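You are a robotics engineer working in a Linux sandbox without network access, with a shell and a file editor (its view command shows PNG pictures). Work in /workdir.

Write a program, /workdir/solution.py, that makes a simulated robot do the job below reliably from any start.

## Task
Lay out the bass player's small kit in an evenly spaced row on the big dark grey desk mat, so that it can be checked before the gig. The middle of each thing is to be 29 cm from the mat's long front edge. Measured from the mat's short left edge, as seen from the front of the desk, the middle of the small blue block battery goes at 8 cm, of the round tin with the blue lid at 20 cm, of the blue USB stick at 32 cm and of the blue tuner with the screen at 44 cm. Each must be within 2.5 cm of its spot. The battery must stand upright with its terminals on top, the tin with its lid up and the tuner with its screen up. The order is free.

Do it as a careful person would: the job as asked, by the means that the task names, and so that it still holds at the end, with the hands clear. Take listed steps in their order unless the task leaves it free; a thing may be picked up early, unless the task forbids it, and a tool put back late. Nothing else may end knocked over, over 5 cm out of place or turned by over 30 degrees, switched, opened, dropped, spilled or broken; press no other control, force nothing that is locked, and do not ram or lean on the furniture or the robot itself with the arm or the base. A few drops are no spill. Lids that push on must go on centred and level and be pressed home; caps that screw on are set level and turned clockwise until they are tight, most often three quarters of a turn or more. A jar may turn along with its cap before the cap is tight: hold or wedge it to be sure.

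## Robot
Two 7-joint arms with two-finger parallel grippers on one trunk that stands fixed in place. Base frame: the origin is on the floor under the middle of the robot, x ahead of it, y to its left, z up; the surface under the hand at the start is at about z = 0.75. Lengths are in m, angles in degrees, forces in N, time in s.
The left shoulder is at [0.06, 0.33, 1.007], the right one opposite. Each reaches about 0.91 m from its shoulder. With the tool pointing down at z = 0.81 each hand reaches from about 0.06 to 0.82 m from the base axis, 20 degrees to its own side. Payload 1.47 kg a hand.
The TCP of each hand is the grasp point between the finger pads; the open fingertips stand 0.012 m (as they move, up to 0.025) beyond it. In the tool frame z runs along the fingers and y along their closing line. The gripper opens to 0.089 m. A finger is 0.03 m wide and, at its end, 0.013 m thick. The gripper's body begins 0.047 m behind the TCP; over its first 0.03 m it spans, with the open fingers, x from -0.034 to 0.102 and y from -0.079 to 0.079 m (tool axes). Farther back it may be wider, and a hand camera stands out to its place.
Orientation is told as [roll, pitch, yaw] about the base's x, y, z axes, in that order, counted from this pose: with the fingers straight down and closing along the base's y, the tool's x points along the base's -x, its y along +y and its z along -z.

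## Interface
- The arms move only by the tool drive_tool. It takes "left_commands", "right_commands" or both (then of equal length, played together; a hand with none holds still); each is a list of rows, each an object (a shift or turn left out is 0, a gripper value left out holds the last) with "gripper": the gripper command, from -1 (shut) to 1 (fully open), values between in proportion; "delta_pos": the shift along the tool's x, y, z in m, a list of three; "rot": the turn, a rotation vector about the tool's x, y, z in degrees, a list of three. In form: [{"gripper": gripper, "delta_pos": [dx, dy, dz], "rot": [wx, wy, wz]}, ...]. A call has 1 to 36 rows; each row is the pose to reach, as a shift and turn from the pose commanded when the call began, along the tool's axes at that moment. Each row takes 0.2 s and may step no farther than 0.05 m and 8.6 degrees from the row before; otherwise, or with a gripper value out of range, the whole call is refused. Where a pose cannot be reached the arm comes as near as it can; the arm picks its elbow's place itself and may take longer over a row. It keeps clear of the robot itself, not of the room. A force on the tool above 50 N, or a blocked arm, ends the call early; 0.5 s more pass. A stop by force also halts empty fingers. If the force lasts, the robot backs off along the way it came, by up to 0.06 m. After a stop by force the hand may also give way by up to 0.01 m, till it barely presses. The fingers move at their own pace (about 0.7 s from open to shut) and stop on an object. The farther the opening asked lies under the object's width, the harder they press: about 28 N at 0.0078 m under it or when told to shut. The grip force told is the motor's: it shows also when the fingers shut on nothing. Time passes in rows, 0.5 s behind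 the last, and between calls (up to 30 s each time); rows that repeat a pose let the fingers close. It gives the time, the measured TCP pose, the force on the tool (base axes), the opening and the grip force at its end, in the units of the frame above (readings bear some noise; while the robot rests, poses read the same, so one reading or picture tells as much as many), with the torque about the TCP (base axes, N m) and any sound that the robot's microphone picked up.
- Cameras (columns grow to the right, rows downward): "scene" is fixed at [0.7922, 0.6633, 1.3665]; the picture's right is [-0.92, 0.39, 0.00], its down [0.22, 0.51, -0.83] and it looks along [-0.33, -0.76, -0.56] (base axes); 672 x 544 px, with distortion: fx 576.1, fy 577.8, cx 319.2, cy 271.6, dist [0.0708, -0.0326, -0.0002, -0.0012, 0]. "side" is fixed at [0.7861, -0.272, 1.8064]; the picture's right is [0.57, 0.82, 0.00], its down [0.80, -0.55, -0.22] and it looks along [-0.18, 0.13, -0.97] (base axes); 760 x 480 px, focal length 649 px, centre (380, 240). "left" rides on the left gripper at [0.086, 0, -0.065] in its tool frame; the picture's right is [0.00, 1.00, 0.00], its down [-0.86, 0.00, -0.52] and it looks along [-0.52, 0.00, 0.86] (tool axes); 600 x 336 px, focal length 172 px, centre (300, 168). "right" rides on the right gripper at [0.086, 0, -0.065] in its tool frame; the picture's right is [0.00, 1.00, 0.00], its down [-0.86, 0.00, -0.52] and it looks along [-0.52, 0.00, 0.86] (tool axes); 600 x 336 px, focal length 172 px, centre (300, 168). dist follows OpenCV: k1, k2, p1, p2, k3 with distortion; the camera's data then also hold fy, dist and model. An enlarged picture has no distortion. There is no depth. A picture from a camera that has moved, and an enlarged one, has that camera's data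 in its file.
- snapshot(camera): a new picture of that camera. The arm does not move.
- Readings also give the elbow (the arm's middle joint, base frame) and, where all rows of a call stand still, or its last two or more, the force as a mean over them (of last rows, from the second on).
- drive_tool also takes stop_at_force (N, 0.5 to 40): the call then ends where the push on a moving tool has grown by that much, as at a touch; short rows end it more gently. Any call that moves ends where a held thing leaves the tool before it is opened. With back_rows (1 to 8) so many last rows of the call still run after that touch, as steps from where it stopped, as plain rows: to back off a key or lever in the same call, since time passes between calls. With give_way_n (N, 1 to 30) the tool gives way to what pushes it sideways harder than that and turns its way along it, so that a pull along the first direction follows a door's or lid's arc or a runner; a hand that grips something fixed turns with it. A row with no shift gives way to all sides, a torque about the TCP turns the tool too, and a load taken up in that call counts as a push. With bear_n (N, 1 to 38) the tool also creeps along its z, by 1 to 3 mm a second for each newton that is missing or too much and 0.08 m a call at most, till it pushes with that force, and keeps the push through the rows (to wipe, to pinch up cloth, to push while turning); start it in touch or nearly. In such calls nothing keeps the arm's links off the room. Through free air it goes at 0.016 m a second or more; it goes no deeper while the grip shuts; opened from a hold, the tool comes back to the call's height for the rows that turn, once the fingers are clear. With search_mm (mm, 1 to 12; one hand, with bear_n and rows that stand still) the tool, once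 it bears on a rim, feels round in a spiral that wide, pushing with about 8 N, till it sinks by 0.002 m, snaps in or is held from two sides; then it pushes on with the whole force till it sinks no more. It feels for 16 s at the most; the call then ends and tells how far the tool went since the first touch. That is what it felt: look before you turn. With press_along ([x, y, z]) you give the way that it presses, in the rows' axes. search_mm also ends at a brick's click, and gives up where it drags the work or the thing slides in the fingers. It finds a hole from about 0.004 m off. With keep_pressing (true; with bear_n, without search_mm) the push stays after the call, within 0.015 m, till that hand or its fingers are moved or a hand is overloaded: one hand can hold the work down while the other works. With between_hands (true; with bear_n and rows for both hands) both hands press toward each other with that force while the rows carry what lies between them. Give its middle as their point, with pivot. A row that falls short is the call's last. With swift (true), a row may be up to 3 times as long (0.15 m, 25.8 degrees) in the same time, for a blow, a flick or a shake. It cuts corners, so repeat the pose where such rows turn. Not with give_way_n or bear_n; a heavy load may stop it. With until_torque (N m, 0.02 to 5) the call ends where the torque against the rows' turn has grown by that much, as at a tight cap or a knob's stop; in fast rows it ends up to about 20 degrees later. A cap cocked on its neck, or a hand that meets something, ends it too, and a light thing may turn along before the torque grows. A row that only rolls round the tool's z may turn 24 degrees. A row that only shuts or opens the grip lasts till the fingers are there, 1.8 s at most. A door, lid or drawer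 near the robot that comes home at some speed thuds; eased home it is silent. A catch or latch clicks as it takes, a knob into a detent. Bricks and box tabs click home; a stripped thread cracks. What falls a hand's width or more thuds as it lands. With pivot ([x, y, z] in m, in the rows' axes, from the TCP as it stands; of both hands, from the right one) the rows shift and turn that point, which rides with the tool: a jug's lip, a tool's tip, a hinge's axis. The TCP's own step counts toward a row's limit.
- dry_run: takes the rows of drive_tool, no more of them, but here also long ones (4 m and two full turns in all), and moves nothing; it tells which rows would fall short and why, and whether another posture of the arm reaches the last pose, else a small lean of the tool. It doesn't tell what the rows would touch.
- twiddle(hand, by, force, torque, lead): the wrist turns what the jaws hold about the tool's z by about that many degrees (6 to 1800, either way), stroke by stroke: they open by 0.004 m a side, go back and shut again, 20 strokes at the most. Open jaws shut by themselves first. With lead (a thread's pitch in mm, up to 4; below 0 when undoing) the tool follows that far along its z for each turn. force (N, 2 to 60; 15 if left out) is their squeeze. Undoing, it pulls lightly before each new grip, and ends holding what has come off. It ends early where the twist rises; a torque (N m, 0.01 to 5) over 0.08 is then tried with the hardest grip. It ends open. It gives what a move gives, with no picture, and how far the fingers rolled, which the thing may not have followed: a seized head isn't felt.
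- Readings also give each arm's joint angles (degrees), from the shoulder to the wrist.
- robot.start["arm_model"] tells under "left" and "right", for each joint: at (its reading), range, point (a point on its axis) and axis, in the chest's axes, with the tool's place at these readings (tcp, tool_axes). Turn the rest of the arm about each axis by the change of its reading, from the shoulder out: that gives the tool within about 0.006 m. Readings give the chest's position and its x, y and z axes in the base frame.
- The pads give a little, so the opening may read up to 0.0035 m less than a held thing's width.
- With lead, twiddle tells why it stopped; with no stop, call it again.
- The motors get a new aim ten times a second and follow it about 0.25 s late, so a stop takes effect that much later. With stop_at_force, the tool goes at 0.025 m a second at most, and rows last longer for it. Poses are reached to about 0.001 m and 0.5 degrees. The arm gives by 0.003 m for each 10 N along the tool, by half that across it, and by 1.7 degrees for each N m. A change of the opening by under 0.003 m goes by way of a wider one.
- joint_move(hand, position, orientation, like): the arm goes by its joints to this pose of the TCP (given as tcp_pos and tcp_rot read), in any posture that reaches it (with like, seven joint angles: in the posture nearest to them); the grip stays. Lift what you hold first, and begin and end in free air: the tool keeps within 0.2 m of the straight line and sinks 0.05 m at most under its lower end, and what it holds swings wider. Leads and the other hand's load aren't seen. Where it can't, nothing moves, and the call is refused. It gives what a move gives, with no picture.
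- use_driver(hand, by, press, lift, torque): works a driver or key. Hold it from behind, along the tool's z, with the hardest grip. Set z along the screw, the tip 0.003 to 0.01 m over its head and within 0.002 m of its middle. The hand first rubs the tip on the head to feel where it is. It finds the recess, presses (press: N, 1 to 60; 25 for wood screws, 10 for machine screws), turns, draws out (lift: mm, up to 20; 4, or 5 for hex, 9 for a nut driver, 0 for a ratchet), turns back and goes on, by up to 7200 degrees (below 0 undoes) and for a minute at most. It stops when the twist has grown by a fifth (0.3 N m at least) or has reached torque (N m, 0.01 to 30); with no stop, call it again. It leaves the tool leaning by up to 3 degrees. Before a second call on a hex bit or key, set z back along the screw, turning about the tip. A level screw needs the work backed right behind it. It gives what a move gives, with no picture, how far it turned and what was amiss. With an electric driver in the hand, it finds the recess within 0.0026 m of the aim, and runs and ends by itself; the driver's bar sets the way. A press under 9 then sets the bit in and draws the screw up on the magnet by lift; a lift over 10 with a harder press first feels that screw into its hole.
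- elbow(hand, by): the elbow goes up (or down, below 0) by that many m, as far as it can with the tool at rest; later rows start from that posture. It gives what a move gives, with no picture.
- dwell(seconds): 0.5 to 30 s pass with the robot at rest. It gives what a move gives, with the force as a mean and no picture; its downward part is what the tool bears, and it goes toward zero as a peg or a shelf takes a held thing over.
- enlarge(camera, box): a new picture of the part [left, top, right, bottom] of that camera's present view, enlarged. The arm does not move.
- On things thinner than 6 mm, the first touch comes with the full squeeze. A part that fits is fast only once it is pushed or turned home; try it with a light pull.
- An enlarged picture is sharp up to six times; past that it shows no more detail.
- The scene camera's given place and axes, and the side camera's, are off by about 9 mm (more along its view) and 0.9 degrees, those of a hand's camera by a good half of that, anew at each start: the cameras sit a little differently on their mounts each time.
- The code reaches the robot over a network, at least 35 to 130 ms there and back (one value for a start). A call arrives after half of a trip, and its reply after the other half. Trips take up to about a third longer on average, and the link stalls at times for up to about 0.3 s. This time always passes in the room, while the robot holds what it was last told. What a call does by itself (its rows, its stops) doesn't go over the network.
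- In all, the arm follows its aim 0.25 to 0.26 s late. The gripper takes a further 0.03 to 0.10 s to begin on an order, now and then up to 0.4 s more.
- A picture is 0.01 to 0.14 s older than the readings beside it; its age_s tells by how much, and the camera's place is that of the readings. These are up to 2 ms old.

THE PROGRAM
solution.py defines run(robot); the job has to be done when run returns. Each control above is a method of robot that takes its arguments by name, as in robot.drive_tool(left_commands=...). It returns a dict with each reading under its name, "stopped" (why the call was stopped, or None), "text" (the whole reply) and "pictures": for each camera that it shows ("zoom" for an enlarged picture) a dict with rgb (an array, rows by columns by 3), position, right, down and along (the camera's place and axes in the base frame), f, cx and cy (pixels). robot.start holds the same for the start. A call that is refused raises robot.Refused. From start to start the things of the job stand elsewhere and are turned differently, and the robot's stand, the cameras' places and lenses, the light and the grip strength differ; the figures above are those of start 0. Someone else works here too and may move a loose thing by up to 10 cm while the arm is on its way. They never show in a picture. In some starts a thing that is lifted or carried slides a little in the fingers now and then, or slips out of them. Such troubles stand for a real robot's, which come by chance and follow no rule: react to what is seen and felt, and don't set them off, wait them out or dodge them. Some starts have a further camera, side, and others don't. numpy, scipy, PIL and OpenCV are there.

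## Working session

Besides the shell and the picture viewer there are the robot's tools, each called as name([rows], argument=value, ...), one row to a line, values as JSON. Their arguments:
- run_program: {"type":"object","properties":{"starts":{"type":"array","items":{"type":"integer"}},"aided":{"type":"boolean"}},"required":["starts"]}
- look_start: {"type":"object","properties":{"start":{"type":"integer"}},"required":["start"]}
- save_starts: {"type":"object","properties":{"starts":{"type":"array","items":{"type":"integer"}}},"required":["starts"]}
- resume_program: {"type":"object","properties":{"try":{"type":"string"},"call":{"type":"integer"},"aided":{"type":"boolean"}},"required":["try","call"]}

Start 0 reads:
clock: 0.0
left_tcp_pos: [0.4369, 0.1529, 0.9981]
left_tcp_rot: [0.0, 0.0, 0.0]
left_contact_force: [-0.3, -0.1, -0.3]
left_ft_torque: [0.01, 0.0, 0.0]
left_finger_gap: 0.0888
left_grip_force: 0.1
left_joint angles: [39.6, -11.6, -13.3, 123.7, -2.9, 67.5, -152.4]
left_elbow: [0.0625, 0.3462, 1.3034]
right_tcp_pos: [0.5596, -0.3141, 1.0244]
right_tcp_rot: [0.0, 0.0, 0.0]
right_contact_force: [-0.8, 1.1, -0.6]
right_ft_torque: [-0.02, -0.01, 0.03]
right_finger_gap: 0.0887
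right_grip_force: 0.1
right_joint angles: [109.9, -40.9, -83.6, 99.9, -40.7, 86.7, -148.9]
right_elbow: [0.1734, -0.4898, 1.2328]
chest position: [0.0001, 0.0, 1.0071]
chest axes: [[1.0, 0.0, 0.0], [0.0, 1.0, 0.0], [0.0, 0.0, 1.0]]
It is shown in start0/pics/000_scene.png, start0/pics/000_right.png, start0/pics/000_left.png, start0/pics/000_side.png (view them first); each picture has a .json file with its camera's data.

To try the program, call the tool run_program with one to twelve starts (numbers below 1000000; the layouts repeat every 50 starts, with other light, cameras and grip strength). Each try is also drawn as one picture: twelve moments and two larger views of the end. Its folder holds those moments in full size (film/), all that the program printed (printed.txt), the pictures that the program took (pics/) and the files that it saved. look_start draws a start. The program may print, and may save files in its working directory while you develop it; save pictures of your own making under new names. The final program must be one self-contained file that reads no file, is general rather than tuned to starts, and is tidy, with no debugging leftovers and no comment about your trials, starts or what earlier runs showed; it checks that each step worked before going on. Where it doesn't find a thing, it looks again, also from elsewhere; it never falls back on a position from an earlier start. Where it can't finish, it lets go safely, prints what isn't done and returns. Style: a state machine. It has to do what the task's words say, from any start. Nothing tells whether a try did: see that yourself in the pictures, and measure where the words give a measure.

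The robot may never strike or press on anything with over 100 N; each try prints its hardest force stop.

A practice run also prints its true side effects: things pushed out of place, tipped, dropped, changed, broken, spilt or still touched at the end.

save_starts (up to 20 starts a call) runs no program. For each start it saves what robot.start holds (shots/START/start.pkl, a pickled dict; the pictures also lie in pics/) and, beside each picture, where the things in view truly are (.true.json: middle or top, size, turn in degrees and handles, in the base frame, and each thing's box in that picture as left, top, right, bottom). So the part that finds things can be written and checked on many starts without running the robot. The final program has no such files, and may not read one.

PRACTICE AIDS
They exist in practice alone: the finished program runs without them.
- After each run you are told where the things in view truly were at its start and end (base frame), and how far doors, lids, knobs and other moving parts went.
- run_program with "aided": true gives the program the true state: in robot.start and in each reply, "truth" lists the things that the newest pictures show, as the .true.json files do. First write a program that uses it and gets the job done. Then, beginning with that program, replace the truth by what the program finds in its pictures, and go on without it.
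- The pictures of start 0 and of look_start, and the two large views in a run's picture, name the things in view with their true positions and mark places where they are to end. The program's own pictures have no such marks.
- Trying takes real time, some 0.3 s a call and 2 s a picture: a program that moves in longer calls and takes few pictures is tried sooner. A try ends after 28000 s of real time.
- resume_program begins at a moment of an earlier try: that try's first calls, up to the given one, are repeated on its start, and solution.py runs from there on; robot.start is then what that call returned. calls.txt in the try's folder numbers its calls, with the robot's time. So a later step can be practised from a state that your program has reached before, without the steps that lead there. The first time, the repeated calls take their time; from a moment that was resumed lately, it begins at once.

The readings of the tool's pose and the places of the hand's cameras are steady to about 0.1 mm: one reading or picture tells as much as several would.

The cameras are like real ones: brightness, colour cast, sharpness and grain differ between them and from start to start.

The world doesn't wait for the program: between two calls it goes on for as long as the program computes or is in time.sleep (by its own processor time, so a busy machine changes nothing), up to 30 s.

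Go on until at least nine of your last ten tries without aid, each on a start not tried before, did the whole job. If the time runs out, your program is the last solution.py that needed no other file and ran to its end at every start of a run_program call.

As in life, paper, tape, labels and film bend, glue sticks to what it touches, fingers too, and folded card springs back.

```bash
cd /workdir; ls -laR . | head -50; for f in start0/pics/*.json; do echo $f; cat $f; echo; done; nproc; python3 -V; python3 -c "import cv2, scipy, numpy; print(cv2.__version__, scipy.__version__, numpy.__version__)"; pip list 2>/dev/null
```

```text
.:
total 16
drwxr-xr-x  4 agent agent 4096 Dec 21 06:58 .
drwxr-xr-x 22 root  root  4096 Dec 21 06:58 ..
drwxr-xr-x  2 agent agent 4096 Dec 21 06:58 pics
drwxr-xr-x  3 agent agent 4096 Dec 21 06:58 start0

./pics:
total 8
drwxr-xr-x 2 agent agent 4096 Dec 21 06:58 .
drwxr-xr-x 4 agent agent 4096 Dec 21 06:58 ..

./start0:
total 12
drwxr-xr-x 3 agent agent 4096 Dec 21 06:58 .
drwxr-xr-x 4 agent agent 4096 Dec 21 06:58 ..
drwxr-xr-x 2 agent agent 4096 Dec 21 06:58 pics

./start0/pics:
total 1964
drwxr-xr-x 2 agent agent   4096 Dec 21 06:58 .
drwxr-xr-x 3 agent agent   4096 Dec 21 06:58 ..
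-rw-r--r-- 1 agent agent    193 Jan  1  1970 000_left.json
-rw-r--r-- 1 agent agent 341610 Jan  1  1970 000_left.png
-rw-r--r-- 1 agent agent    195 Jan  1  1970 000_right.json
-rw-r--r-- 1 agent agent 342060 Jan  1  1970 000_right.png
-rw-r--r-- 1 agent agent    277 Jan  1  1970 000_scene.json
-rw-r--r-- 1 agent agent 578787 Jan  1  1970 000_scene.png
-rw-r--r-- 1 agent agent    196 Jan  1  1970 000_side.json
-rw-r--r-- 1 agent agent 715986 Jan  1  1970 000_side.png
start0/pics/000_left.json
{"position": [0.3509, 0.1526, 1.0637], "right": [0.0005, 1.0, 0.001], "down": [0.8557, -0.001, 0.5177], "along": [0.5177, 0.0006, -0.8557], "f": 171.7, "cx": 300.0, "cy": 168.0, "age_s": 0.031}
start0/pics/000_right.json
{"position": [0.4731, -0.3136, 1.0881], "right": [0.0008, 1.0, 0.0017], "down": [0.8555, -0.0015, 0.5176], "along": [0.5176, 0.001, -0.8555], "f": 171.7, "cx": 300.0, "cy": 168.0, "age_s": 0.044}
start0/pics/000_scene.json
{"position": [0.7922, 0.6633, 1.3665], "right": [-0.919, 0.3943, 0.0], "down": [0.2209, 0.5147, -0.8284], "along": [-0.3267, -0.7613, -0.5601], "f": 576.1, "cx": 319.2, "cy": 271.6, "fy": 577.8, "dist": [0.0708, -0.0326, -0.0002, -0.0012, 0], "model": "radial", "age_s": 0.034}
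start0/pics/000_side.json
{"position": [0.7861, -0.272, 1.8064], "right": [0.5661, 0.8243, 0.0], "down": [0.8035, -0.5518, -0.2236], "along": [-0.1843, 0.1266, -0.9747], "f": 649.3, "cx": 380.0, "cy": 240.0, "age_s": 0.03}
2
Python 3.13.15
4.12.0 1.16.1 2.3.5
```

View /workdir/start0/pics/000_scene.png

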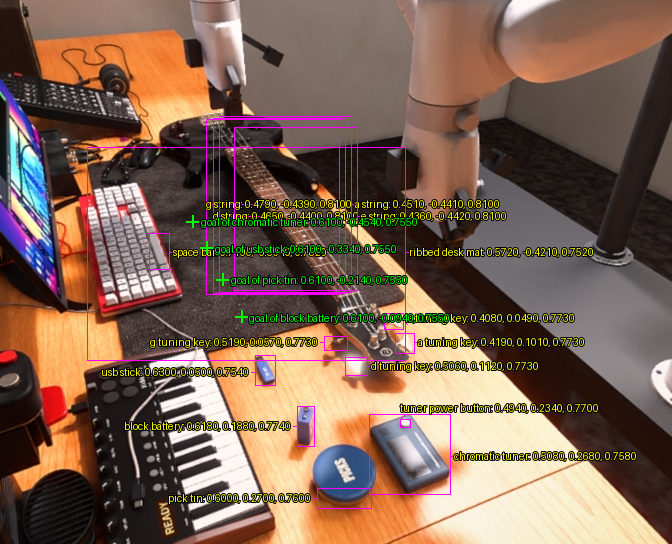

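View /workdir/start0/pics/000_side.png

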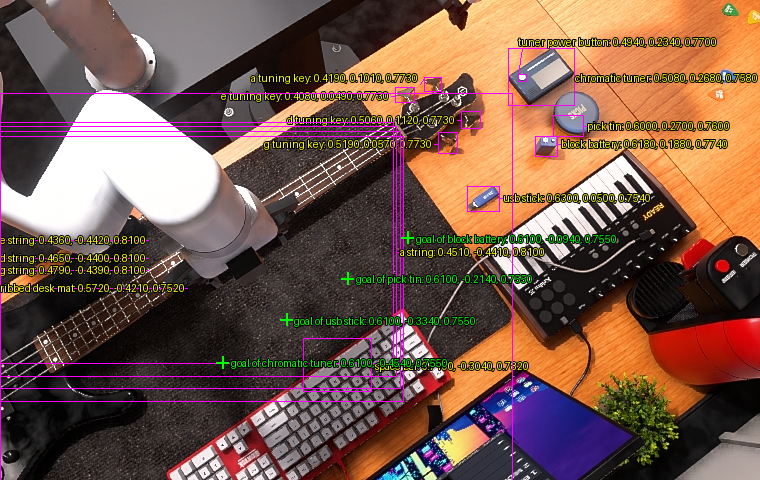

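View /workdir/start0/pics/000_left.png

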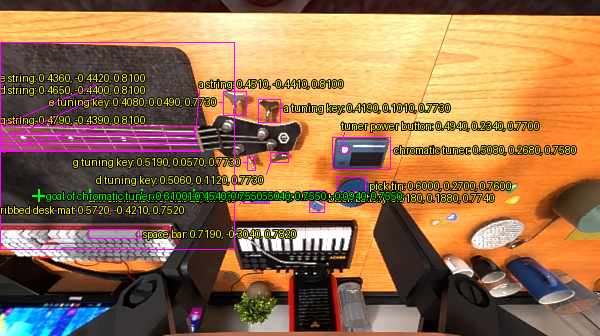

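View /workdir/start0/pics/000_right.png

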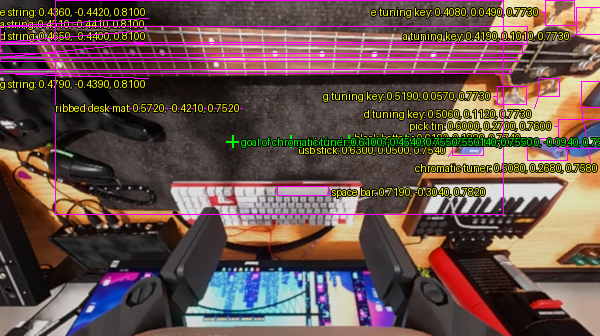

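save_starts(starts=[0,1,2,3,4,5,6,7,8,9,10,11,12,13,14,15,16,17,18,19])

```text
shots/0: start.pkl, pics/000_scene.true.json, pics/000_right.true.json, pics/000_left.true.json, pics/000_side.true.json
shots/1: start.pkl, pics/000_scene.true.json, pics/000_right.true.json, pics/000_left.true.json, pics/000_side.true.json
shots/2: start.pkl, pics/000_scene.true.json, pics/000_right.true.json, pics/000_left.true.json, pics/000_side.true.json
shots/3: start.pkl, pics/000_scene.true.json, pics/000_right.true.json, pics/000_left.true.json, pics/000_side.true.json
shots/4: start.pkl, pics/000_scene.true.json, pics/000_right.true.json, pics/000_left.true.json, pics/000_side.true.json
shots/5: start.pkl, pics/000_scene.true.json, pics/000_right.true.json, pics/000_left.true.json, pics/000_side.true.json
shots/6: start.pkl, pics/000_scene.true.json, pics/000_right.true.json, pics/000_left.true.json, pics/000_side.true.json
shots/7: start.pkl, pics/000_scene.true.json, pics/000_right.true.json, pics/000_left.true.json, pics/000_side.true.json
shots/8: start.pkl, pics/000_scene.true.json, pics/000_right.true.json, pics/000_left.true.json, pics/000_side.true.json
shots/9: start.pkl, pics/000_scene.true.json, pics/000_right.true.json, pics/000_left.true.json, pics/000_side.true.json
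shots/10: start.pkl, pics/000_scene.true.json, pics/000_right.true.json, pics/000_left.true.json, pics/000_side.true.json
shots/11: start.pkl, pics/000_scene.true.json, pics/000_right.true.json, pics/000_left.true.json, pics/000_side.true.json
shots/12: start.pkl, pics/000_scene.true.json, pics/000_right.true.json, pics/000_left.true.json, pics/000_side.true.json
shots/13: start.pkl, pics/000_scene.true.json, pics/000_right.true.json, pics/000_left.true.json, pics/000_side.true.json
shots/14: start.pkl, pics/000_scene.true.json, pics/000_right.true.json, pics/000_left.true.json, pics/000_side.true.json
shots/15: start.pkl, pics/000_scene.true.json, pics/000_right.true.json, pics/000_left.true.json, pics/000_side.true.json
shots/16: start.pkl, pics/000_scene.true.json, pics/000_right.true.json, pics/000_left.true.json, pics/000_side.true.json
shots/17: start.pkl, pics/000_scene.true.json, pics/000_right.true.json, pics/000_left.true.json, pics/000_side.true.json
shots/18: start.pkl, pics/000_scene.true.json, pics/000_right.true.json, pics/000_left.true.json, pics/000_side.true.json
shots/19: start.pkl, pics/000_scene.true.json, pics/000_right.true.json, pics/000_left.true.json, pics/000_side.true.json
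```

```bash
cd /workdir; ls -la shots/0 shots/0/pics; python3 -c "
import json
print(json.dumps(json.load(open('shots/0/pics/000_side.true.json')),indent=None))
print()
print(json.dumps(json.load(open('shots/0/pics/000_scene.true.json')),indent=None))
import pickle
s=pickle.load(open('shots/0/start.pkl','rb'))
for k,v in s.items():
    if k=='pictures':
        for c,p in v.items(): print(c,{a:(b if a!='rgb' else b.shape) for a,b in p.items()})
    else: print(k,repr(v))
"
```

```text
shots/0:
total 3340
drwxr-xr-x  3 agent agent    4096 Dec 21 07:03 .
drwxr-xr-x 22 agent agent    4096 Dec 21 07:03 ..
drwxr-xr-x  2 agent agent    4096 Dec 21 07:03 pics
-rw-r--r--  1 agent agent 3405846 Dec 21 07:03 start.pkl

shots/0/pics:
total 1932
drwxr-xr-x 2 agent agent   4096 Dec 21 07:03 .
drwxr-xr-x 3 agent agent   4096 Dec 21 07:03 ..
-rw-r--r-- 1 agent agent    193 Jan  1  1970 000_left.json
-rw-r--r-- 1 agent agent 333769 Jan  1  1970 000_left.png
-rw-r--r-- 1 agent agent   3151 Jan  1  1970 000_left.true.json
-rw-r--r-- 1 agent agent    195 Jan  1  1970 000_right.json
-rw-r--r-- 1 agent agent 335905 Jan  1  1970 000_right.png
-rw-r--r-- 1 agent agent   3107 Jan  1  1970 000_right.true.json
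-rw-r--r-- 1 agent agent    277 Jan  1  1970 000_scene.json
-rw-r--r-- 1 agent agent 572441 Jan  1  1970 000_scene.png
-rw-r--r-- 1 agent agent   3164 Jan  1  1970 000_scene.true.json
-rw-r--r-- 1 agent agent    196 Jan  1  1970 000_side.json
-rw-r--r-- 1 agent agent 687625 Jan  1  1970 000_side.png
-rw-r--r-- 1 agent agent   3148 Jan  1  1970 000_side.true.json
{"time_s": 0.0, "things": [{"name": "block battery", "centre": [0.618, 0.188, 0.774], "size": [0.026, 0.018, 0.048], "yaw": -127.0, "tilt": 0, "foot_top_z": [0.75, 0.798], "box": [535, 136, 557, 156]}, {"name": "desk mat", "top": [0.61, -0.3, 0.755], "size": [0.48, 0.15], "yaw": -90.0}, {"name": "pick tin", "centre": [0.6, 0.27, 0.76], "size": [0.07, 0.07, 0.02], "yaw": -90.0, "tilt": 0, "foot_top_z": [0.75, 0.77], "box": [553, 115, 583, 136]}, {"name": "usb stick", "centre": [0.63, 0.05, 0.754], "size": [0.058, 0.018, 0.009], "yaw": -90.0, "tilt": 0, "foot_top_z": [0.75, 0.759], "box": [467, 186, 499, 211]}, {"name": "chromatic tuner", "centre": [0.508, 0.268, 0.758], "size": [0.1, 0.064, 0.017], "yaw": -90.0, "tilt": 0, "foot_top_z": [0.75, 0.767], "box": [508, 48, 574, 105]}, {"name": "a tuning key", "centre": [0.419, 0.101, 0.773], "handles": [[0.413, 0.102, 0.773]], "moves": "turns", "axis": [-0.98, 0.18, 0.0], "pivot": [0.443, 0.096, 0.773], "now": -0.0, "shut_open": [0.0, 540.0], "box": [424, 77, 441, 91]}, {"name": "d tuning key", "centre": [0.506, 0.112, 0.773], "handles": [[0.511, 0.113, 0.773]], "moves": "turns", "axis": [0.99, 0.16, 0.0], "pivot": [0.485, 0.109, 0.773], "now": 0.0, "shut_open": [0.0, 540.0], "box": [461, 111, 480, 128]}, {"name": "tuner power button", "centre": [0.494, 0.234, 0.77], "handles": [[0.494, 0.234, 0.771]], "moves": "slides", "axis": [0.0, 0.0, -1.0], "now": -0.0, "shut_open":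 [0.0, 0.002], "box": [518, 74, 526, 81]}, {"name": "e tuning key", "centre": [0.408, 0.049, 0.773], "handles": [[0.402, 0.05, 0.773]], "moves": "turns", "axis": [-0.98, 0.18, 0.0], "pivot": [0.43, 0.045, 0.773], "now": -0.0, "shut_open": [0.0, 540.0], "box": [395, 87, 414, 102]}, {"name": "g tuning key", "centre": [0.519, 0.057, 0.773], "handles": [[0.525, 0.058, 0.773]], "moves": "turns", "axis": [0.99, 0.16, 0.0], "pivot": [0.494, 0.053, 0.773], "now": 0.0, "shut_open": [0.0, 540.0], "box": [438, 132, 457, 153]}, {"name": "g string", "centre": [0.479, -0.439, 0.81], "handles": [[0.48, -0.697, 0.81]], "moves": "slides", "axis": [0.0, 0.0, -1.0], "now": 0.0, "shut_open": [0.0, 0.002], "box": [0, 136, 403, 401]}, {"name": "d string", "centre": [0.465, -0.44, 0.81], "handles": [[0.463, -0.698, 0.81]], "moves": "slides", "axis": [0.0, 0.0, -1.0], "now": 0.0, "shut_open": [0.0, 0.002], "box": [0, 131, 400, 388]}, {"name": "a string", "centre": [0.451, -0.441, 0.81], "handles": [[0.447, -0.7, 0.81]], "moves": "slides", "axis": [0.0, 0.0, -1.0], "now": -0.0, "shut_open": [0.0, 0.002], "box": [0, 126, 396, 376]}, {"name": "e string", "centre": [0.436, -0.442, 0.81], "handles": [[0.43, -0.701, 0.81]], "moves": "slides", "axis": [0.0, 0.0, -1.0], "now": -0.0, "shut_open": [0.0, 0.002], "box": [0, 122, 393, 363]}, {"name": "space bar", "centre": [0.719, -0.304, 0.782], "handles": [[0.719, -0.304, 0.787]], "moves": "slides", "axis": [0.0, 0.0, -1.0], "now": -0.0, "shut_open": [0.0, 0.004], "box": [303, 338, 371, 391]}, {"name": "ribbed desk mat", "centre": [0.572, -0.421, 0.752], "size": [0.803, 0.482, 0.005], "yaw": -91.0, "tilt": 0, "foot_top_z": [0.75, 0.755], "box": [0, 93, 512, 480]}]}

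{"time_s": 0.0, "things": [{"name": "block battery", "centre": [0.618, 0.188, 0.774], "size": [0.026, 0.018, 0.048], "yaw": -127.0, "tilt": 0, "foot_top_z": [0.75, 0.798], "box": [297, 406, 314, 446]}, {"name": "desk mat", "top": [0.61, -0.3, 0.755], "size": [0.48, 0.15], "yaw": -90.0}, {"name": "pick tin", "centre": [0.6, 0.27, 0.76], "size": [0.07, 0.07, 0.02], "yaw": -90.0, "tilt": 0, "foot_top_z": [0.75, 0.77], "box": [317, 488, 371, 508]}, {"name": "usb stick", "centre": [0.63, 0.05, 0.754], "size": [0.058, 0.018, 0.009], "yaw": -90.0, "tilt": 0, "foot_top_z": [0.75, 0.759], "box": [255, 355, 275, 385]}, {"name": "chromatic tuner", "centre": [0.508, 0.268, 0.758], "size": [0.1, 0.064, 0.017], "yaw": -90.0, "tilt": 0, "foot_top_z": [0.75, 0.767], "box": [369, 414, 450, 494]}, {"name": "a tuning key", "centre": [0.419, 0.101, 0.773], "handles": [[0.413, 0.102, 0.773]], "moves": "turns", "axis": [-0.98, 0.18, 0.0], "pivot": [0.443, 0.096, 0.773], "now": -0.0, "shut_open": [0.0, 540.0], "box": [395, 333, 414, 353]}, {"name": "d tuning key", "centre": [0.506, 0.112, 0.773], "handles": [[0.511, 0.113, 0.773]], "moves": "turns", "axis": [0.99, 0.16, 0.0], "pivot": [0.485, 0.109, 0.773], "now": 0.0, "shut_open": [0.0, 540.0], "box": [345, 357, 367, 375]}, {"name": "tuner power button", "centre": [0.494, 0.234, 0.77], "handles": [[0.494, 0.234, 0.771]], "moves": "slides", "axis": [0.0, 0.0, -1.0], "now": -0.0, "shut_open": [0.0, 0.002], "box": [400, 419, 410, 427]}, {"name": "e tuning key", "centre": [0.408, 0.049, 0.773], "handles": [[0.402, 0.05, 0.773]], "moves": "turns", "axis": [-0.98, 0.18, 0.0], "pivot": [0.43, 0.045, 0.773], "now": -0.0, "shut_open": [0.0, 540.0], "box": [384, 313, 403, 329]}, {"name": "g tuning key", "centre": [0.519, 0.057, 0.773], "handles": [[0.525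, 0.058, 0.773]], "moves": "turns", "axis": [0.99, 0.16, 0.0], "pivot": [0.494, 0.053, 0.773], "now": 0.0, "shut_open": [0.0, 540.0], "box": [324, 336, 347, 350]}, {"name": "g string", "centre": [0.479, -0.439, 0.81], "handles": [[0.48, -0.697, 0.81]], "moves": "slides", "axis": [0.0, 0.0, -1.0], "now": 0.0, "shut_open": [0.0, 0.002], "box": [206, 119, 339, 294]}, {"name": "d string", "centre": [0.465, -0.44, 0.81], "handles": [[0.463, -0.698, 0.81]], "moves": "slides", "axis": [0.0, 0.0, -1.0], "now": 0.0, "shut_open": [0.0, 0.002], "box": [213, 118, 345, 293]}, {"name": "a string", "centre": [0.451, -0.441, 0.81], "handles": [[0.447, -0.7, 0.81]], "moves": "slides", "axis": [0.0, 0.0, -1.0], "now": -0.0, "shut_open": [0.0, 0.002], "box": [219, 116, 351, 292]}, {"name": "e string", "centre": [0.436, -0.442, 0.81], "handles": [[0.43, -0.701, 0.81]], "moves": "slides", "axis": [0.0, 0.0, -1.0], "now": -0.0, "shut_open": [0.0, 0.002], "box": [234, 127, 357, 290]}, {"name": "space bar", "centre": [0.719, -0.304, 0.782], "handles": [[0.719, -0.304, 0.787]], "moves": "slides", "axis": [0.0, 0.0, -1.0], "now": -0.0, "shut_open": [0.0, 0.004], "box": [149, 233, 169, 269]}, {"name": "ribbed desk mat", "centre": [0.572, -0.421, 0.752], "size": [0.803, 0.482, 0.005], "yaw": -91.0, "tilt": 0, "foot_top_z": [0.75, 0.755], "box": [87, 147, 405, 360]}]}
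stopped None
text 'clock: 0.0\nleft_tcp_pos: [0.4369, 0.1529, 0.9981]\nleft_tcp_rot: [0.0, 0.0, 0.0]\nleft_contact_force: [-0.3, -0.1, -0.3]\nleft_ft_torque: [0.01, 0.0, 0.0]\nleft_finger_gap: 0.0888\nleft_grip_force: 0.1\nleft_joint angles: [39.6, -11.6, -13.3, 123.7, -2.9, 67.5, -152.4]\nleft_elbow: [0.0625, 0.3462, 1.3034]\nright_tcp_pos: [0.5596, -0.3141, 1.0244]\nright_tcp_rot: [0.0, 0.0, 0.0]\nright_contact_force: [-0.8, 1.1, -0.6]\nright_ft_torque: [-0.02, -0.01, 0.03]\nright_finger_gap: 0.0887\nright_grip_force: 0.1\nright_joint angles: [109.9, -40.9, -83.6, 99.9, -40.7, 86.7, -148.9]\nright_elbow: [0.1734, -0.4898, 1.2328]\nchest position: [0.0001, 0.0, 1.0071]\nchest axes: [[1.0, 0.0, 0.0], [0.0, 1.0, 0.0], [0.0, 0.0, 1.0]]'
clock 0.0
left_tcp_pos [0.4369, 0.1529, 0.9981]
left_tcp_rot [0.0, 0.0, 0.0]
left_contact_force [-0.3, -0.1, -0.3]
left_ft_torque [0.01, 0.0, 0.0]
left_finger_gap 0.0888
left_grip_force 0.1
left_joint angles [39.6, -11.6, -13.3, 123.7, -2.9, 67.5, -152.4]
left_elbow [0.0625, 0.3462, 1.3034]
right_tcp_pos [0.5596, -0.3141, 1.0244]
right_tcp_rot [0.0, 0.0, 0.0]
right_contact_force [-0.8, 1.1, -0.6]
right_ft_torque [-0.02, -0.01, 0.03]
right_finger_gap 0.0887
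right_grip_force 0.1
right_joint angles [109.9, -40.9, -83.6, 99.9, -40.7, 86.7, -148.9]
right_elbow [0.1734, -0.4898, 1.2328]
chest position [0.0001, 0.0, 1.0071]
chest axes [[1.0, 0.0, 0.0], [0.0, 1.0, 0.0], [0.0, 0.0, 1.0]]
scene {'position': array([0.7922, 0.6633, 1.3665]), 'right': array([-0.919 ,  0.3943,  0.    ]), 'down': array([ 0.2209,  0.5147, -0.8284]), 'along': array([-0.3267, -0.7613, -0.5601]), 'f': 576.1, 'cx': 319.2, 'cy': 271.6, 'fy': 577.8, 'dist': array([ 0.0708, -0.0326, -0.0002, -0.0012,  0.    ]), 'model': 'radial', 'age_s': 0.034, 'rgb': (544, 672, 3)}
right {'position': array([ 0.4731, -0.3136,  1.0881]), 'right': array([8.0e-04, 1.0e+00, 1.7e-03]), 'down': array([ 0.8555, -0.0015,  0.5176]), 'along': array([ 0.5176,  0.001 , -0.8555]), 'f': 171.7, 'cx': 300.0, 'cy': 168.0, 'age_s': 0.044, 'rgb': (336, 600, 3)}
left {'position': array([0.3509, 0.1526, 1.0637]), 'right': array([5.e-04, 1.e+00, 1.e-03]), 'down': array([ 0.8557, -0.001 ,  0.5177]), 'along': array([ 5.177e-01,  6.000e-04, -8.557e-01]), 'f': 171.7, 'cx': 300.0, 'cy': 168.0, 'age_s': 0.031, 'rgb': (336, 600, 3)}
side {'position': array([ 0.7861, -0.272 ,  1.8064]), 'right': array([0.5661, 0.8243, 0.    ]), 'down': array([ 0.8035, -0.5518, -0.2236]), 'along': array([-0.1843,  0.1266, -0.9747]), 'f': 649.3, 'cx': 380.0, 'cy': 240.0, 'age_s': 0.03, 'rgb': (480, 760, 3)}
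arm_model {'left': {'at': [39.56, -11.56, -13.31, 123.74, -2.86, 67.54, -152.4], 'range': [[-175.0, 175.0], [-116.0, 118.0], [-175.0, 175.0], [-3.0, 181.0], [-175.0, 175.0], [-95.0, 178.0], [-175.0, 175.0]], 'point': [[0.06, 0.33, 0.0], [0.06, 0.33, 0.0], [0.0147, 0.3674, 0.2871], [0.061, 0.3448, 0.2973], [0.3695, 0.1879, 0.238], [0.3695, 0.1879, 0.238], [0.4369, 0.1527, 0.141]], 'axis': [[0.0, 0.0, -1.0], [0.6369, 0.771, 0.0], [0.1545, -0.1276, -0.9797], [0.4458, 0.8939, -0.0461], [-0.819, 0.4282, 0.3821], [0.4633, 0.8862, 0.0], [0.0001, 0.0, 1.0]], 'slides': [False, False, False, False, False, False, False], 'tcp': [0.4369, 0.1527, -0.0088], 'tool_axes': [[-1.0, -0.0001, 0.0001], [-0.0001, 1.0, 0.0], [-0.0001, 0.0, -1.0]]}, 'right': {'at': [109.86, -40.93, -83.6, 99.86, -40.71, 86.71, -148.86], 'range': [[-175.0, 175.0], [-116.0, 118.0], [-175.0, 175.0], [-3.0, 181.0], [-175.0, 175.0], [-95.0, 178.0], [-175.0, 175.0]], 'point': [[0.06, -0.33, 0.0], [0.06, -0.33, 0.0], [0.1252, -0.5106, 0.2214], [0.1728, -0.4887, 0.2252], [0.4945, -0.3534, 0.2642], [0.4945, -0.3534, 0.2642], [0.5596, -0.3141, 0.1672]], 'axis': [[0.0, 0.0, 1.0], [-0.9405, -0.3397, 0.0], [0.2225, -0.6162, 0.7555], [-0.3599, 0.6682, 0.6511], [0.8546, 0.5161, -0.0573], [-0.517, 0.856, 0.0], [0.0001, 0.0001, -1.0]], 'slides': [False, False, False, False, False, False, False], 'tcp': [0.5596, -0.3141, 0.0174], 'tool_axes': [[-1.0, 0.0002, -0.0001], [0.0003, 1.0, 0.0001], [0.0001, 0.0001, -1.0]]}}
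```

save_starts(starts=[20,21,22,23,24,25,26,27,28,29])

```text
shots/20: start.pkl, pics/000_scene.true.json, pics/000_right.true.json, pics/000_left.true.json, pics/000_side.true.json
shots/21: start.pkl, pics/000_scene.true.json, pics/000_right.true.json, pics/000_left.true.json, pics/000_side.true.json
shots/22: start.pkl, pics/000_scene.true.json, pics/000_right.true.json, pics/000_left.true.json, pics/000_side.true.json
shots/23: start.pkl, pics/000_scene.true.json, pics/000_right.true.json, pics/000_left.true.json, pics/000_side.true.json
shots/24: start.pkl, pics/000_scene.true.json, pics/000_right.true.json, pics/000_left.true.json, pics/000_side.true.json
shots/25: start.pkl, pics/000_scene.true.json, pics/000_right.true.json, pics/000_left.true.json, pics/000_side.true.json
shots/26: start.pkl, pics/000_scene.true.json, pics/000_right.true.json, pics/000_left.true.json, pics/000_side.true.json
shots/27: start.pkl, pics/000_scene.true.json, pics/000_right.true.json, pics/000_left.true.json, pics/000_side.true.json
shots/28: start.pkl, pics/000_scene.true.json, pics/000_right.true.json, pics/000_left.true.json, pics/000_side.true.json
shots/29: start.pkl, pics/000_scene.true.json, pics/000_right.true.json, pics/000_left.true.json, pics/000_side.true.json
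```

```bash
cd /workdir; cat > truth.py <<'E'
import json,glob,pickle,numpy as np
def truth(s):
    T={}
    for f in glob.glob(f'shots/{s}/pics/000_*.true.json'):
        for t in json.load(open(f))['things']:
            T.setdefault(t['name'],t)
    return T
def start(s): return pickle.load(open(f'shots/{s}/start.pkl','rb'))
E
python3 -c "
from truth import *
for s in range(30):
    T=truth(s); S=start(s)
    def f(n):
        if n not in T: return n+' --'
        t=T[n]; return '%s %s %4.0f t%d'%(n.split()[-1][:3],' '.join('%.3f'%v for v in t.get('centre',t.get('top'))),t.get('yaw',0),t.get('tilt',0))
    print(s,' | '.join(f(n) for n in ['block battery','pick tin','usb stick','chromatic tuner','ribbed desk mat','desk mat']))
print()
for s in range(30):
    T=truth(s); S=start(s)
    print(s,S['left_tcp_pos'],S['left_tcp_rot'],S['right_tcp_pos'],S['right_tcp_rot'],S['chest position'],list(S['pictures']),S['pictures']['scene']['position'],S['pictures']['left']['f'], T['g tuning key']['centre'],T['space bar']['centre'] if 'space bar' in T else None)
names=set()
for s in range(30):
    T=truth(s)
    for n,t in T.items(): names.add((n,tuple(t.get('size',()))))
print(sorted(names))
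"
```

```text
0 bat 0.618 0.188 0.774 -127 t0 | tin 0.600 0.270 0.760  -90 t0 | sti 0.630 0.050 0.754  -90 t0 | tun 0.508 0.268 0.758  -90 t0 | mat 0.572 -0.421 0.752  -91 t0 | mat 0.610 -0.300 0.755  -90 t0
1 bat 0.629 0.201 0.774 -169 t0 | tin 0.600 0.270 0.760  -90 t0 | sti 0.630 0.050 0.754  -90 t0 | tun 0.506 0.285 0.758  -90 t0 | mat 0.572 -0.422 0.752  -91 t0 | mat 0.610 -0.300 0.755  -90 t0
2 bat 0.680 0.150 0.774  -90 t0 | tin 0.650 0.270 0.760  -90 t0 | sti 0.680 0.050 0.754  -90 t0 | tun 0.541 0.264 0.758  -90 t0 | mat 0.622 -0.422 0.752  -91 t0 | mat 0.660 -0.300 0.755  -90 t0
3 bat 0.664 0.245 0.774  143 t0 | tin 0.650 0.320 0.760  -90 t0 | sti 0.680 0.100 0.754  -90 t0 | tun 0.507 0.335 0.758  -90 t0 | mat 0.622 -0.372 0.752  -91 t0 | mat 0.660 -0.250 0.755  -90 t0
4 bat 0.715 0.203 0.774  -23 t0 | tin 0.700 0.270 0.760  -90 t0 | sti 0.730 0.050 0.754  -90 t0 | tun 0.572 0.260 0.758  -90 t0 | mat 0.672 -0.422 0.752  -91 t0 | mat 0.710 -0.300 0.755  -90 t0
5 bat 0.680 0.200 0.774  -90 t0 | tin 0.650 0.320 0.760  -90 t0 | sti 0.680 0.100 0.754  -90 t0 | tun 0.532 0.320 0.758  -90 t0 | mat 0.622 -0.372 0.752  -91 t0 | mat 0.660 -0.250 0.755  -90 t0
6 bat 0.680 0.150 0.774  -90 t0 | tin 0.650 0.270 0.760  -90 t0 | sti 0.680 0.050 0.754  -90 t0 | tun 0.527 0.270 0.758  -90 t0 | mat 0.622 -0.422 0.752  -91 t0 | mat 0.660 -0.300 0.755  -90 t0
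7 bat 0.622 0.234 0.774  -82 t0 | tin 0.600 0.320 0.760  -90 t0 | sti 0.630 0.100 0.754  -90 t0 | tun 0.463 0.338 0.758  -90 t0 | ribbed desk mat -- | mat 0.610 -0.250 0.755  -90 t0
8 bat 0.680 0.150 0.774  -90 t0 | tin 0.650 0.270 0.760  -90 t0 | sti 0.680 0.050 0.754  -90 t0 | tun 0.560 0.260 0.758  -90 t0 | mat 0.622 -0.422 0.752  -91 t0 | mat 0.660 -0.300 0.755  -90 t0
9 bat 0.680 0.200 0.774  -90 t0 | tin 0.650 0.320 0.760  -90 t0 | sti 0.698 0.127 0.754  -90 t0 | tun 0.541 0.321 0.758  -90 t0 | mat 0.622 -0.372 0.752  -91 t0 | mat 0.660 -0.250 0.755  -90 t0
10 bat 0.743 0.243 0.774   63 t0 | tin 0.700 0.320 0.760  -90 t0 | sti 0.730 0.100 0.754  -90 t0 | tun 0.539 0.348 0.758  -90 t0 | mat 0.672 -0.372 0.752  -91 t0 | mat 0.710 -0.250 0.755  -90 t0
11 bat 0.623 0.190 0.774  177 t0 | tin 0.600 0.270 0.760  -90 t0 | sti 0.630 0.050 0.754  -90 t0 | tun 0.477 0.270 0.758  -90 t0 | mat 0.572 -0.421 0.752  -91 t0 | mat 0.610 -0.300 0.755  -90 t0
12 bat 0.688 0.230 0.774    6 t0 | tin 0.650 0.320 0.760  -90 t0 | sti 0.680 0.100 0.754  -90 t0 | tun 0.560 0.310 0.758  -90 t0 | mat 0.622 -0.372 0.752  -91 t0 | mat 0.660 -0.250 0.755  -90 t0
13 bat 0.680 0.250 0.774  -90 t0 | tin 0.650 0.370 0.760  -90 t0 | sti 0.680 0.150 0.754  -90 t0 | tun 0.545 0.361 0.758  -90 t0 | mat 0.622 -0.322 0.752  -91 t0 | mat 0.660 -0.200 0.755  -90 t0
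14 bat 0.693 0.231 0.774 -166 t0 | tin 0.650 0.320 0.760  -90 t0 | sti 0.698 0.135 0.754  -90 t0 | tun 0.546 0.336 0.758  -90 t0 | mat 0.622 -0.372 0.752  -91 t0 | mat 0.660 -0.250 0.755  -90 t0
15 bat 0.630 0.200 0.774  -90 t0 | tin 0.600 0.320 0.760  -90 t0 | sti 0.648 0.112 0.754  -90 t0 | tun 0.458 0.316 0.758  -90 t0 | mat 0.572 -0.372 0.752  -91 t0 | mat 0.610 -0.250 0.755  -90 t0
16 bat 0.630 0.150 0.774  -90 t0 | tin 0.600 0.270 0.760  -90 t0 | sti 0.630 0.050 0.754  -90 t0 | tun 0.496 0.279 0.758  -90 t0 | ribbed desk mat -- | mat 0.610 -0.300 0.755  -90 t0
17 bat 0.642 0.246 0.774  107 t0 | tin 0.600 0.320 0.760  -90 t0 | sti 0.630 0.100 0.754  -90 t0 | tun 0.506 0.333 0.758  -90 t0 | ribbed desk mat -- | mat 0.610 -0.250 0.755  -90 t0
18 bat 0.672 0.244 0.774  -79 t0 | tin 0.650 0.320 0.760  -90 t0 | sti 0.680 0.100 0.754  -90 t0 | tun 0.558 0.309 0.758  -90 t0 | mat 0.622 -0.372 0.752  -91 t0 | mat 0.660 -0.250 0.755  -90 t0
19 bat 0.683 0.291 0.774   93 t0 | tin 0.650 0.370 0.760  -90 t0 | sti 0.680 0.150 0.754  -90 t0 | tun 0.496 0.353 0.758  -90 t0 | mat 0.622 -0.322 0.752  -91 t0 | mat 0.660 -0.200 0.755  -90 t0
20 bat 0.698 0.238 0.774   -4 t0 | tin 0.650 0.320 0.760  -90 t0 | sti 0.680 0.100 0.754  -90 t0 | tun 0.519 0.320 0.758  -90 t0 | mat 0.622 -0.372 0.752  -91 t0 | mat 0.660 -0.250 0.755  -90 t0
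21 bat 0.675 0.198 0.774 -127 t0 | tin 0.650 0.270 0.760  -90 t0 | sti 0.680 0.050 0.754  -90 t0 | tun 0.522 0.283 0.758  -90 t0 | mat 0.622 -0.422 0.752  -91 t0 | mat 0.660 -0.300 0.755  -90 t0
22 bat 0.731 0.201 0.774  109 t0 | tin 0.700 0.270 0.760  -90 t0 | sti 0.730 0.050 0.754  -90 t0 | tun 0.542 0.303 0.758  -90 t0 | mat 0.672 -0.422 0.752  -91 t0 | mat 0.710 -0.300 0.755  -90 t0
23 bat 0.693 0.250 0.774 -128 t0 | tin 0.650 0.320 0.760  -90 t0 | sti 0.680 0.100 0.754  -90 t0 | tun 0.557 0.328 0.758  -90 t0 | mat 0.622 -0.372 0.752  -91 t0 | mat 0.660 -0.250 0.755  -90 t0
24 bat 0.630 0.250 0.774  -90 t0 | tin 0.600 0.370 0.760  -90 t0 | sti 0.630 0.150 0.754  -90 t0 | tun 0.489 0.368 0.758  -90 t0 | ribbed desk mat -- | mat 0.610 -0.200 0.755  -90 t0
25 bat 0.688 0.180 0.774  -14 t0 | tin 0.650 0.270 0.760  -90 t0 | sti 0.680 0.050 0.754  -90 t0 | tun 0.522 0.267 0.758  -90 t0 | mat 0.622 -0.422 0.752  -91 t0 | mat 0.660 -0.300 0.755  -90 t0
26 bat 0.676 0.236 0.774 -146 t0 | tin 0.650 0.320 0.760  -90 t0 | sti 0.680 0.100 0.754  -90 t0 | tun 0.490 0.303 0.758  -90 t0 | mat 0.622 -0.372 0.752  -91 t0 | mat 0.660 -0.250 0.755  -90 t0
27 bat 0.694 0.203 0.774  110 t0 | tin 0.650 0.270 0.760  -90 t0 | sti 0.680 0.050 0.754  -90 t0 | tun 0.540 0.286 0.758  -90 t0 | ribbed desk mat -- | mat 0.660 -0.300 0.755  -90 t0
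28 bat 0.685 0.301 0.774  -27 t0 | tin 0.650 0.370 0.760  -90 t0 | sti 0.680 0.150 0.754  -90 t0 | tun 0.555 0.383 0.758  -90 t0 | ribbed desk mat -- | mat 0.660 -0.200 0.755  -90 t0
29 bat 0.674 0.239 0.774 -168 t0 | tin 0.650 0.320 0.760  -90 t0 | sti 0.680 0.100 0.754  -90 t0 | tun 0.560 0.310 0.758  -90 t0 | mat 0.622 -0.372 0.752  -91 t0 | mat 0.660 -0.250 0.755  -90 t0

0 [0.4369, 0.1529, 0.9981] [0.0, 0.0, 0.0] [0.5596, -0.3141, 1.0244] [0.0, 0.0, 0.0] [0.0001, 0.0, 1.0071] ['scene', 'right', 'left', 'side'] [0.7922 0.6633 1.3665] 171.7 [0.519, 0.057, 0.773] [0.719, -0.304, 0.782]Traceback (most recent call last):
  File "<string>", line 12, in <module>
    print(s,S['left_tcp_pos'],S['left_tcp_rot'],S['right_tcp_pos'],S['right_tcp_rot'],S['chest position'],list(S['pictures']),S['pictures']['scene']['position'],S['pictures']['left']['f'], T['g tuning key']['centre'],T['space bar']['centre'] if 'space bar' in T else None)
                                                                                                                                                                                             ~^^^^^^^^^^^^^^^^
KeyError: 'g tuning key'
```

```bash
cd /workdir; mkdir -p v; python3 -c "
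from PIL import Image, ImageDraw
import os
for cam,cols,sc in [('scene',3,1),('left',3,1),('side',3,0.85)]:
  for k in range(0,30,9 if cam!='left' else 15):
    n=9 if cam!='left' else 15
    ims=[]
    for s in range(k,min(k+n,30)):
        p=f'shots/{s}/pics/000_{cam}.png'
        if os.path.exists(p):
            im=Image.open(p).convert('RGB'); im=im.resize((int(im.width*sc),int(im.height*sc))); ImageDraw.Draw(im).text((5,5),str(s),fill=(0,255,0),font_size=24); ims.append(im)
    w=max(i.width for i in ims);h=max(i.height for i in ims)
    M=Image.new('RGB',(w*cols,h*((len(ims)+cols-1)//cols)))
    for i,im in enumerate(ims): M.paste(im,(i%cols*w,i//cols*h))
    M.save(f'v/{cam}_{k}.png')
"; ls v
```

```text
left_0.png
left_15.png
scene_0.png
scene_18.png
scene_27.png
scene_9.png
side_0.png
side_18.png
side_27.png
side_9.png
```

```bash
cd /workdir; python3 -c "
from truth import *
for s in range(30):
    T=truth(s); S=start(s)
    print(s,S['left_tcp_pos'],S['left_tcp_rot'],S['right_tcp_pos'],S['right_tcp_rot'],S['chest position'][2],list(S['pictures']),S['pictures']['scene']['position'],S['pictures']['left']['f'],S['pictures']['left']['rgb'].shape, T['g tuning key']['centre'] if 'g tuning key' in T else None,T['space bar']['centre'] if 'space bar' in T else None)
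names=set()
for s in range(30):
    T=truth(s)
    for n,t in T.items(): names.add((n,tuple(t.get('size',()))))
print(sorted(names))
"
```

```text
0 [0.4369, 0.1529, 0.9981] [0.0, 0.0, 0.0] [0.5596, -0.3141, 1.0244] [0.0, 0.0, 0.0] 1.0071 ['scene', 'right', 'left', 'side'] [0.7922 0.6633 1.3665] 171.7 (336, 600, 3) [0.519, 0.057, 0.773] [0.719, -0.304, 0.782]
1 [0.4281, 0.176, 1.0491] [0.0, 0.0, 0.0] [0.5299, -0.267, 0.9947] [0.0, -0.1, -0.1] 1.007 ['scene', 'right', 'left', 'side'] [0.9643 0.4644 1.5235] 171.7 (336, 600, 3) None [0.719, -0.304, 0.782]
2 [0.4611, 0.6549, 1.088] [0.0, 0.0, 0.0] [0.4386, -0.2545, 1.0709] [0.0, 0.0, -0.1] 1.0069 ['scene', 'right', 'left', 'side'] [0.989  0.7975 1.5996] 171.7 (336, 600, 3) None None
3 [0.4031, 0.2276, 1.0853] [0.0, 0.0, 0.0] [0.5551, -0.2537, 0.994] [0.0, 0.0, 0.0] 1.007 ['scene', 'right', 'left', 'side'] [ 0.9354 -0.5975  1.5994] 171.7 (336, 600, 3) None [0.769, -0.254, 0.782]
4 [0.4567, 0.6601, 1.0221] [0.0, 0.0, 0.0] [0.4389, -0.2325, 1.0634] [0.0, 0.0, 0.0] 1.0071 ['scene', 'right', 'left', 'side'] [ 0.9079 -0.9378  1.9205] 171.7 (336, 600, 3) [0.619, 0.057, 0.773] None
5 [0.4387, 0.1473, 1.0357] [0.0, 0.0, 0.0] [0.4134, -0.2078, 1.0797] [0.0, 0.0, 0.0] 1.007 ['scene', 'right', 'left', 'side'] [ 1.044  -0.6119  1.5116] 171.7 (336, 600, 3) [0.569, 0.107, 0.773] None
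6 [0.4609, 0.6553, 1.0205] [0.0, 0.0, 0.0] [0.4637, -0.1907, 0.9893] [0.0, -0.1, -0.1] 1.007 ['scene', 'right', 'left', 'side'] [ 0.6578 -0.7017  1.6961] 171.7 (336, 600, 3) [0.569, 0.057, 0.773] None
7 [0.4271, 0.1779, 1.0075] [0.0, 0.0, 0.0] [0.3643, -0.1442, 1.084] [0.0, 0.0, 0.0] 1.007 ['scene', 'right', 'left', 'side'] [ 0.754  -0.7864  1.464 ] 171.7 (336, 600, 3) [0.519, 0.107, 0.773] None
8 [0.4444, 0.1292, 1.0327] [0.0, 0.0, 0.0] [0.4144, -0.2058, 1.0553] [0.0, 0.0, -0.1] 1.0069 ['scene', 'right', 'left', 'side'] [ 0.9713 -0.7295  1.4957] 171.7 (336, 600, 3) [0.569, 0.057, 0.773] None
9 [0.4396, 0.145, 1.0619] [0.0, 0.0, 0.0] [0.4365, -0.1544, 1.059] [0.0, -0.1, -0.1] 1.0069 ['scene', 'right', 'left', 'side'] [0.8342 0.498  1.6272] 171.7 (336, 600, 3) [0.569, 0.107, 0.773] None
10 [0.3473, 0.609, 1.0409] [0.0, 0.0, 0.0] [0.4402, -0.1429, 1.0289] [0.0, 0.0, 0.0] 1.007 ['scene', 'right', 'left', 'side'] [0.6777 0.721  1.7441] 171.7 (336, 600, 3) [0.619, 0.107, 0.773] None
11 [0.4436, 0.1323, 1.0567] [0.0, 0.0, 0.0] [0.5542, -0.3152, 1.0083] [0.0, -0.1, -0.1] 1.0069 ['scene', 'right', 'left', 'side'] [ 0.9085 -0.5505  1.6524] 171.7 (336, 600, 3) None [0.719, -0.304, 0.782]
12 [0.4143, 0.2063, 1.0888] [0.0, 0.0, 0.0] [0.4185, -0.1973, 1.0568] [0.0, -0.1, 0.0] 1.0071 ['scene', 'right', 'left', 'side'] [ 1.0655 -0.5491  1.5461] 171.7 (336, 600, 3) [0.569, 0.107, 0.773] None
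13 [0.3293, 0.6266, 0.9954] [0.0, 0.0, 0.0] [0.425, -0.1835, 1.0542] [0.0, -0.1, -0.1] 1.0069 ['scene', 'right', 'left', 'side'] [ 0.8665 -0.4789  1.7251] 171.7 (336, 600, 3) None [0.769, -0.204, 0.782]
14 [0.4549, 0.2177, 1.0305] [0.0, 0.0, 0.0] [0.4217, -0.1909, 1.0265] [0.0, 0.0, 0.0] 1.0069 ['scene', 'right', 'left', 'side'] [0.9617 0.3429 1.6852] 171.7 (336, 600, 3) [0.569, 0.107, 0.773] None
15 [0.44, 0.1439, 1.0524] [0.0, 0.0, 0.0] [0.4129, -0.2091, 1.0261] [0.0, 0.0, 0.0] 1.0071 ['scene', 'right', 'left', 'side'] [ 0.8799 -0.6735  1.5302] 171.7 (336, 600, 3) [0.519, 0.107, 0.773] None
16 [0.4334, 0.162, 1.0395] [0.0, 0.0, 0.0] [0.3605, -0.1526, 1.0836] [0.0, 0.0, 0.0] 1.007 ['scene', 'right', 'left', 'side'] [ 0.5386 -0.8189  1.5325] 171.7 (336, 600, 3) [0.519, 0.057, 0.773] None
17 [0.4187, 0.197, 1.0783] [0.0, 0.0, 0.0] [0.3573, -0.1602, 1.0963] [0.0, 0.0, 0.0] 1.007 ['scene', 'right', 'left', 'side'] [0.7106 0.5286 1.6381] 171.7 (336, 600, 3) [0.519, 0.107, 0.773] None
18 [0.3489, 0.6075, 1.0891] [0.0, 0.0, 0.0] [0.4267, -0.1788, 1.0106] [0.0, 0.0, 0.0] 1.007 ['scene', 'right', 'left', 'side'] [0.9337 0.8155 1.5356] 171.7 (336, 600, 3) [0.569, 0.107, 0.773] None
19 [0.3271, 0.6286, 1.0308] [0.0, 0.0, 0.0] [0.4488, -0.1134, 1.0463] [0.0, 0.0, 0.0] 1.0071 ['scene', 'right', 'left', 'side'] [0.8675 0.7186 1.6853] 171.7 (336, 600, 3) [0.569, 0.157, 0.773] None
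20 [0.3487, 0.6078, 1.0231] [0.0, 0.0, 0.0] [0.4107, -0.2132, 1.0885] [0.0, 0.0, 0.0] 1.007 ['scene', 'right', 'left', 'side'] [0.9358 0.5127 1.7857] 171.7 (336, 600, 3) None None
21 [0.4572, 0.6599, 1.0735] [0.0, 0.0, 0.0] [0.4077, -0.2192, 1.0471] [0.0, 0.0, -0.1] 1.0071 ['scene', 'right', 'left', 'side'] [ 0.8625 -0.5773  1.7578] 171.7 (336, 600, 3) [0.569, 0.057, 0.773] None
22 [0.4546, 0.6631, 1.0646] [0.0, 0.0, 0.0] [0.509, -0.2882, 0.9872] [0.0, 0.0, 0.0] 1.007 ['scene', 'right', 'left', 'side'] [ 1.0851 -0.7008  1.548 ] 171.7 (336, 600, 3) None [0.819, -0.304, 0.782]
23 [0.4351, 0.1574, 1.0634] [0.0, 0.0, 0.0] [0.4293, -0.1736, 1.0497] [0.0, -0.1, -0.1] 1.007 ['scene', 'right', 'left', 'side'] [1.0565 0.6604 1.8784] 171.7 (336, 600, 3) [0.569, 0.107, 0.773] None
24 [0.4199, 0.1944, 1.0176] [0.0, 0.0, 0.0] [0.4483, -0.1143, 1.0408] [0.0, 0.0, 0.0] 1.0071 ['scene', 'right', 'left', 'side'] [ 0.8041 -0.6202  1.5726] 171.7 (336, 600, 3) [0.519, 0.157, 0.773] None
25 [0.4291, 0.1734, 1.0715] [0.0, 0.0, 0.0] [0.3967, -0.2383, 1.0537] [0.0, 0.0, 0.0] 1.007 ['scene', 'right', 'left', 'side'] [ 0.8061 -0.661   1.6421] 171.7 (336, 600, 3) [0.569, 0.057, 0.773] None
26 [0.3496, 0.6067, 1.0148] [0.0, 0.0, 0.0] [0.425, -0.1833, 1.018] [0.0, 0.0, 0.0] 1.0069 ['scene', 'right', 'left', 'side'] [0.8001 0.6933 1.7189] 171.7 (336, 600, 3) [0.569, 0.107, 0.773] None
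27 [0.4563, 0.6608, 1.0076] [0.0, 0.0, 0.0] [0.4311, -0.1685, 1.0727] [0.0, -0.1, -0.1] 1.007 ['scene', 'right', 'left', 'side'] [ 0.7087 -0.639   1.7476] 171.7 (336, 600, 3) [0.569, 0.057, 0.773] None
28 [0.549, 0.3342, 1.0259] [0.0, -0.1, -0.1] [0.4469, -0.1204, 1.0162] [0.0, 0.0, 0.0] 1.0068 ['scene', 'right', 'left', 'side'] [ 0.5439 -0.5784  1.6668] 171.7 (336, 600, 3) [0.569, 0.157, 0.773] None
29 [0.4375, 0.1513, 1.0301] [0.0, 0.0, 0.0] [0.4149, -0.2051, 1.0213] [0.0, 0.0, 0.0] 1.0069 ['scene', 'right', 'left', 'side'] [0.9728 0.5203 1.5247] 171.7 (336, 600, 3) [0.569, 0.107, 0.773] None
[('a string', ()), ('a tuning key', ()), ('alt key', ()), ('b key', ()), ('bass a piano key', ()), ('bass b piano key', ()), ('bass e piano key', ()), ('bass g piano key', ()), ('block battery', (0.026, 0.018, 0.048)), ('chromatic tuner', (0.1, 0.064, 0.017)), ('control key', ()), ('d string', ()), ('d tuning key', ()), ('desk mat', (0.48, 0.15)), ('e string', ()), ('e tuning key', ()), ('g string', ()), ('g tuning key', ()), ('n key', ()), ('pick', (0.026, 0.031, 0.002)), ('pick tin', (0.07, 0.07, 0.02)), ('pick tin lid', (0.077, 0.077, 0.008)), ('ribbed desk mat', (0.803, 0.482, 0.005)), ('second alt key', ()), ('slop bowl', (0.122, 0.119, 0.058)), ('space bar', ()), ('system key', ()), ('treble c piano key', ()), ('treble d piano key', ()), ('treble f piano key', ()), ('tuner power button', ()), ('usb stick', (0.058, 0.018, 0.009)), ('v key', ())]
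```

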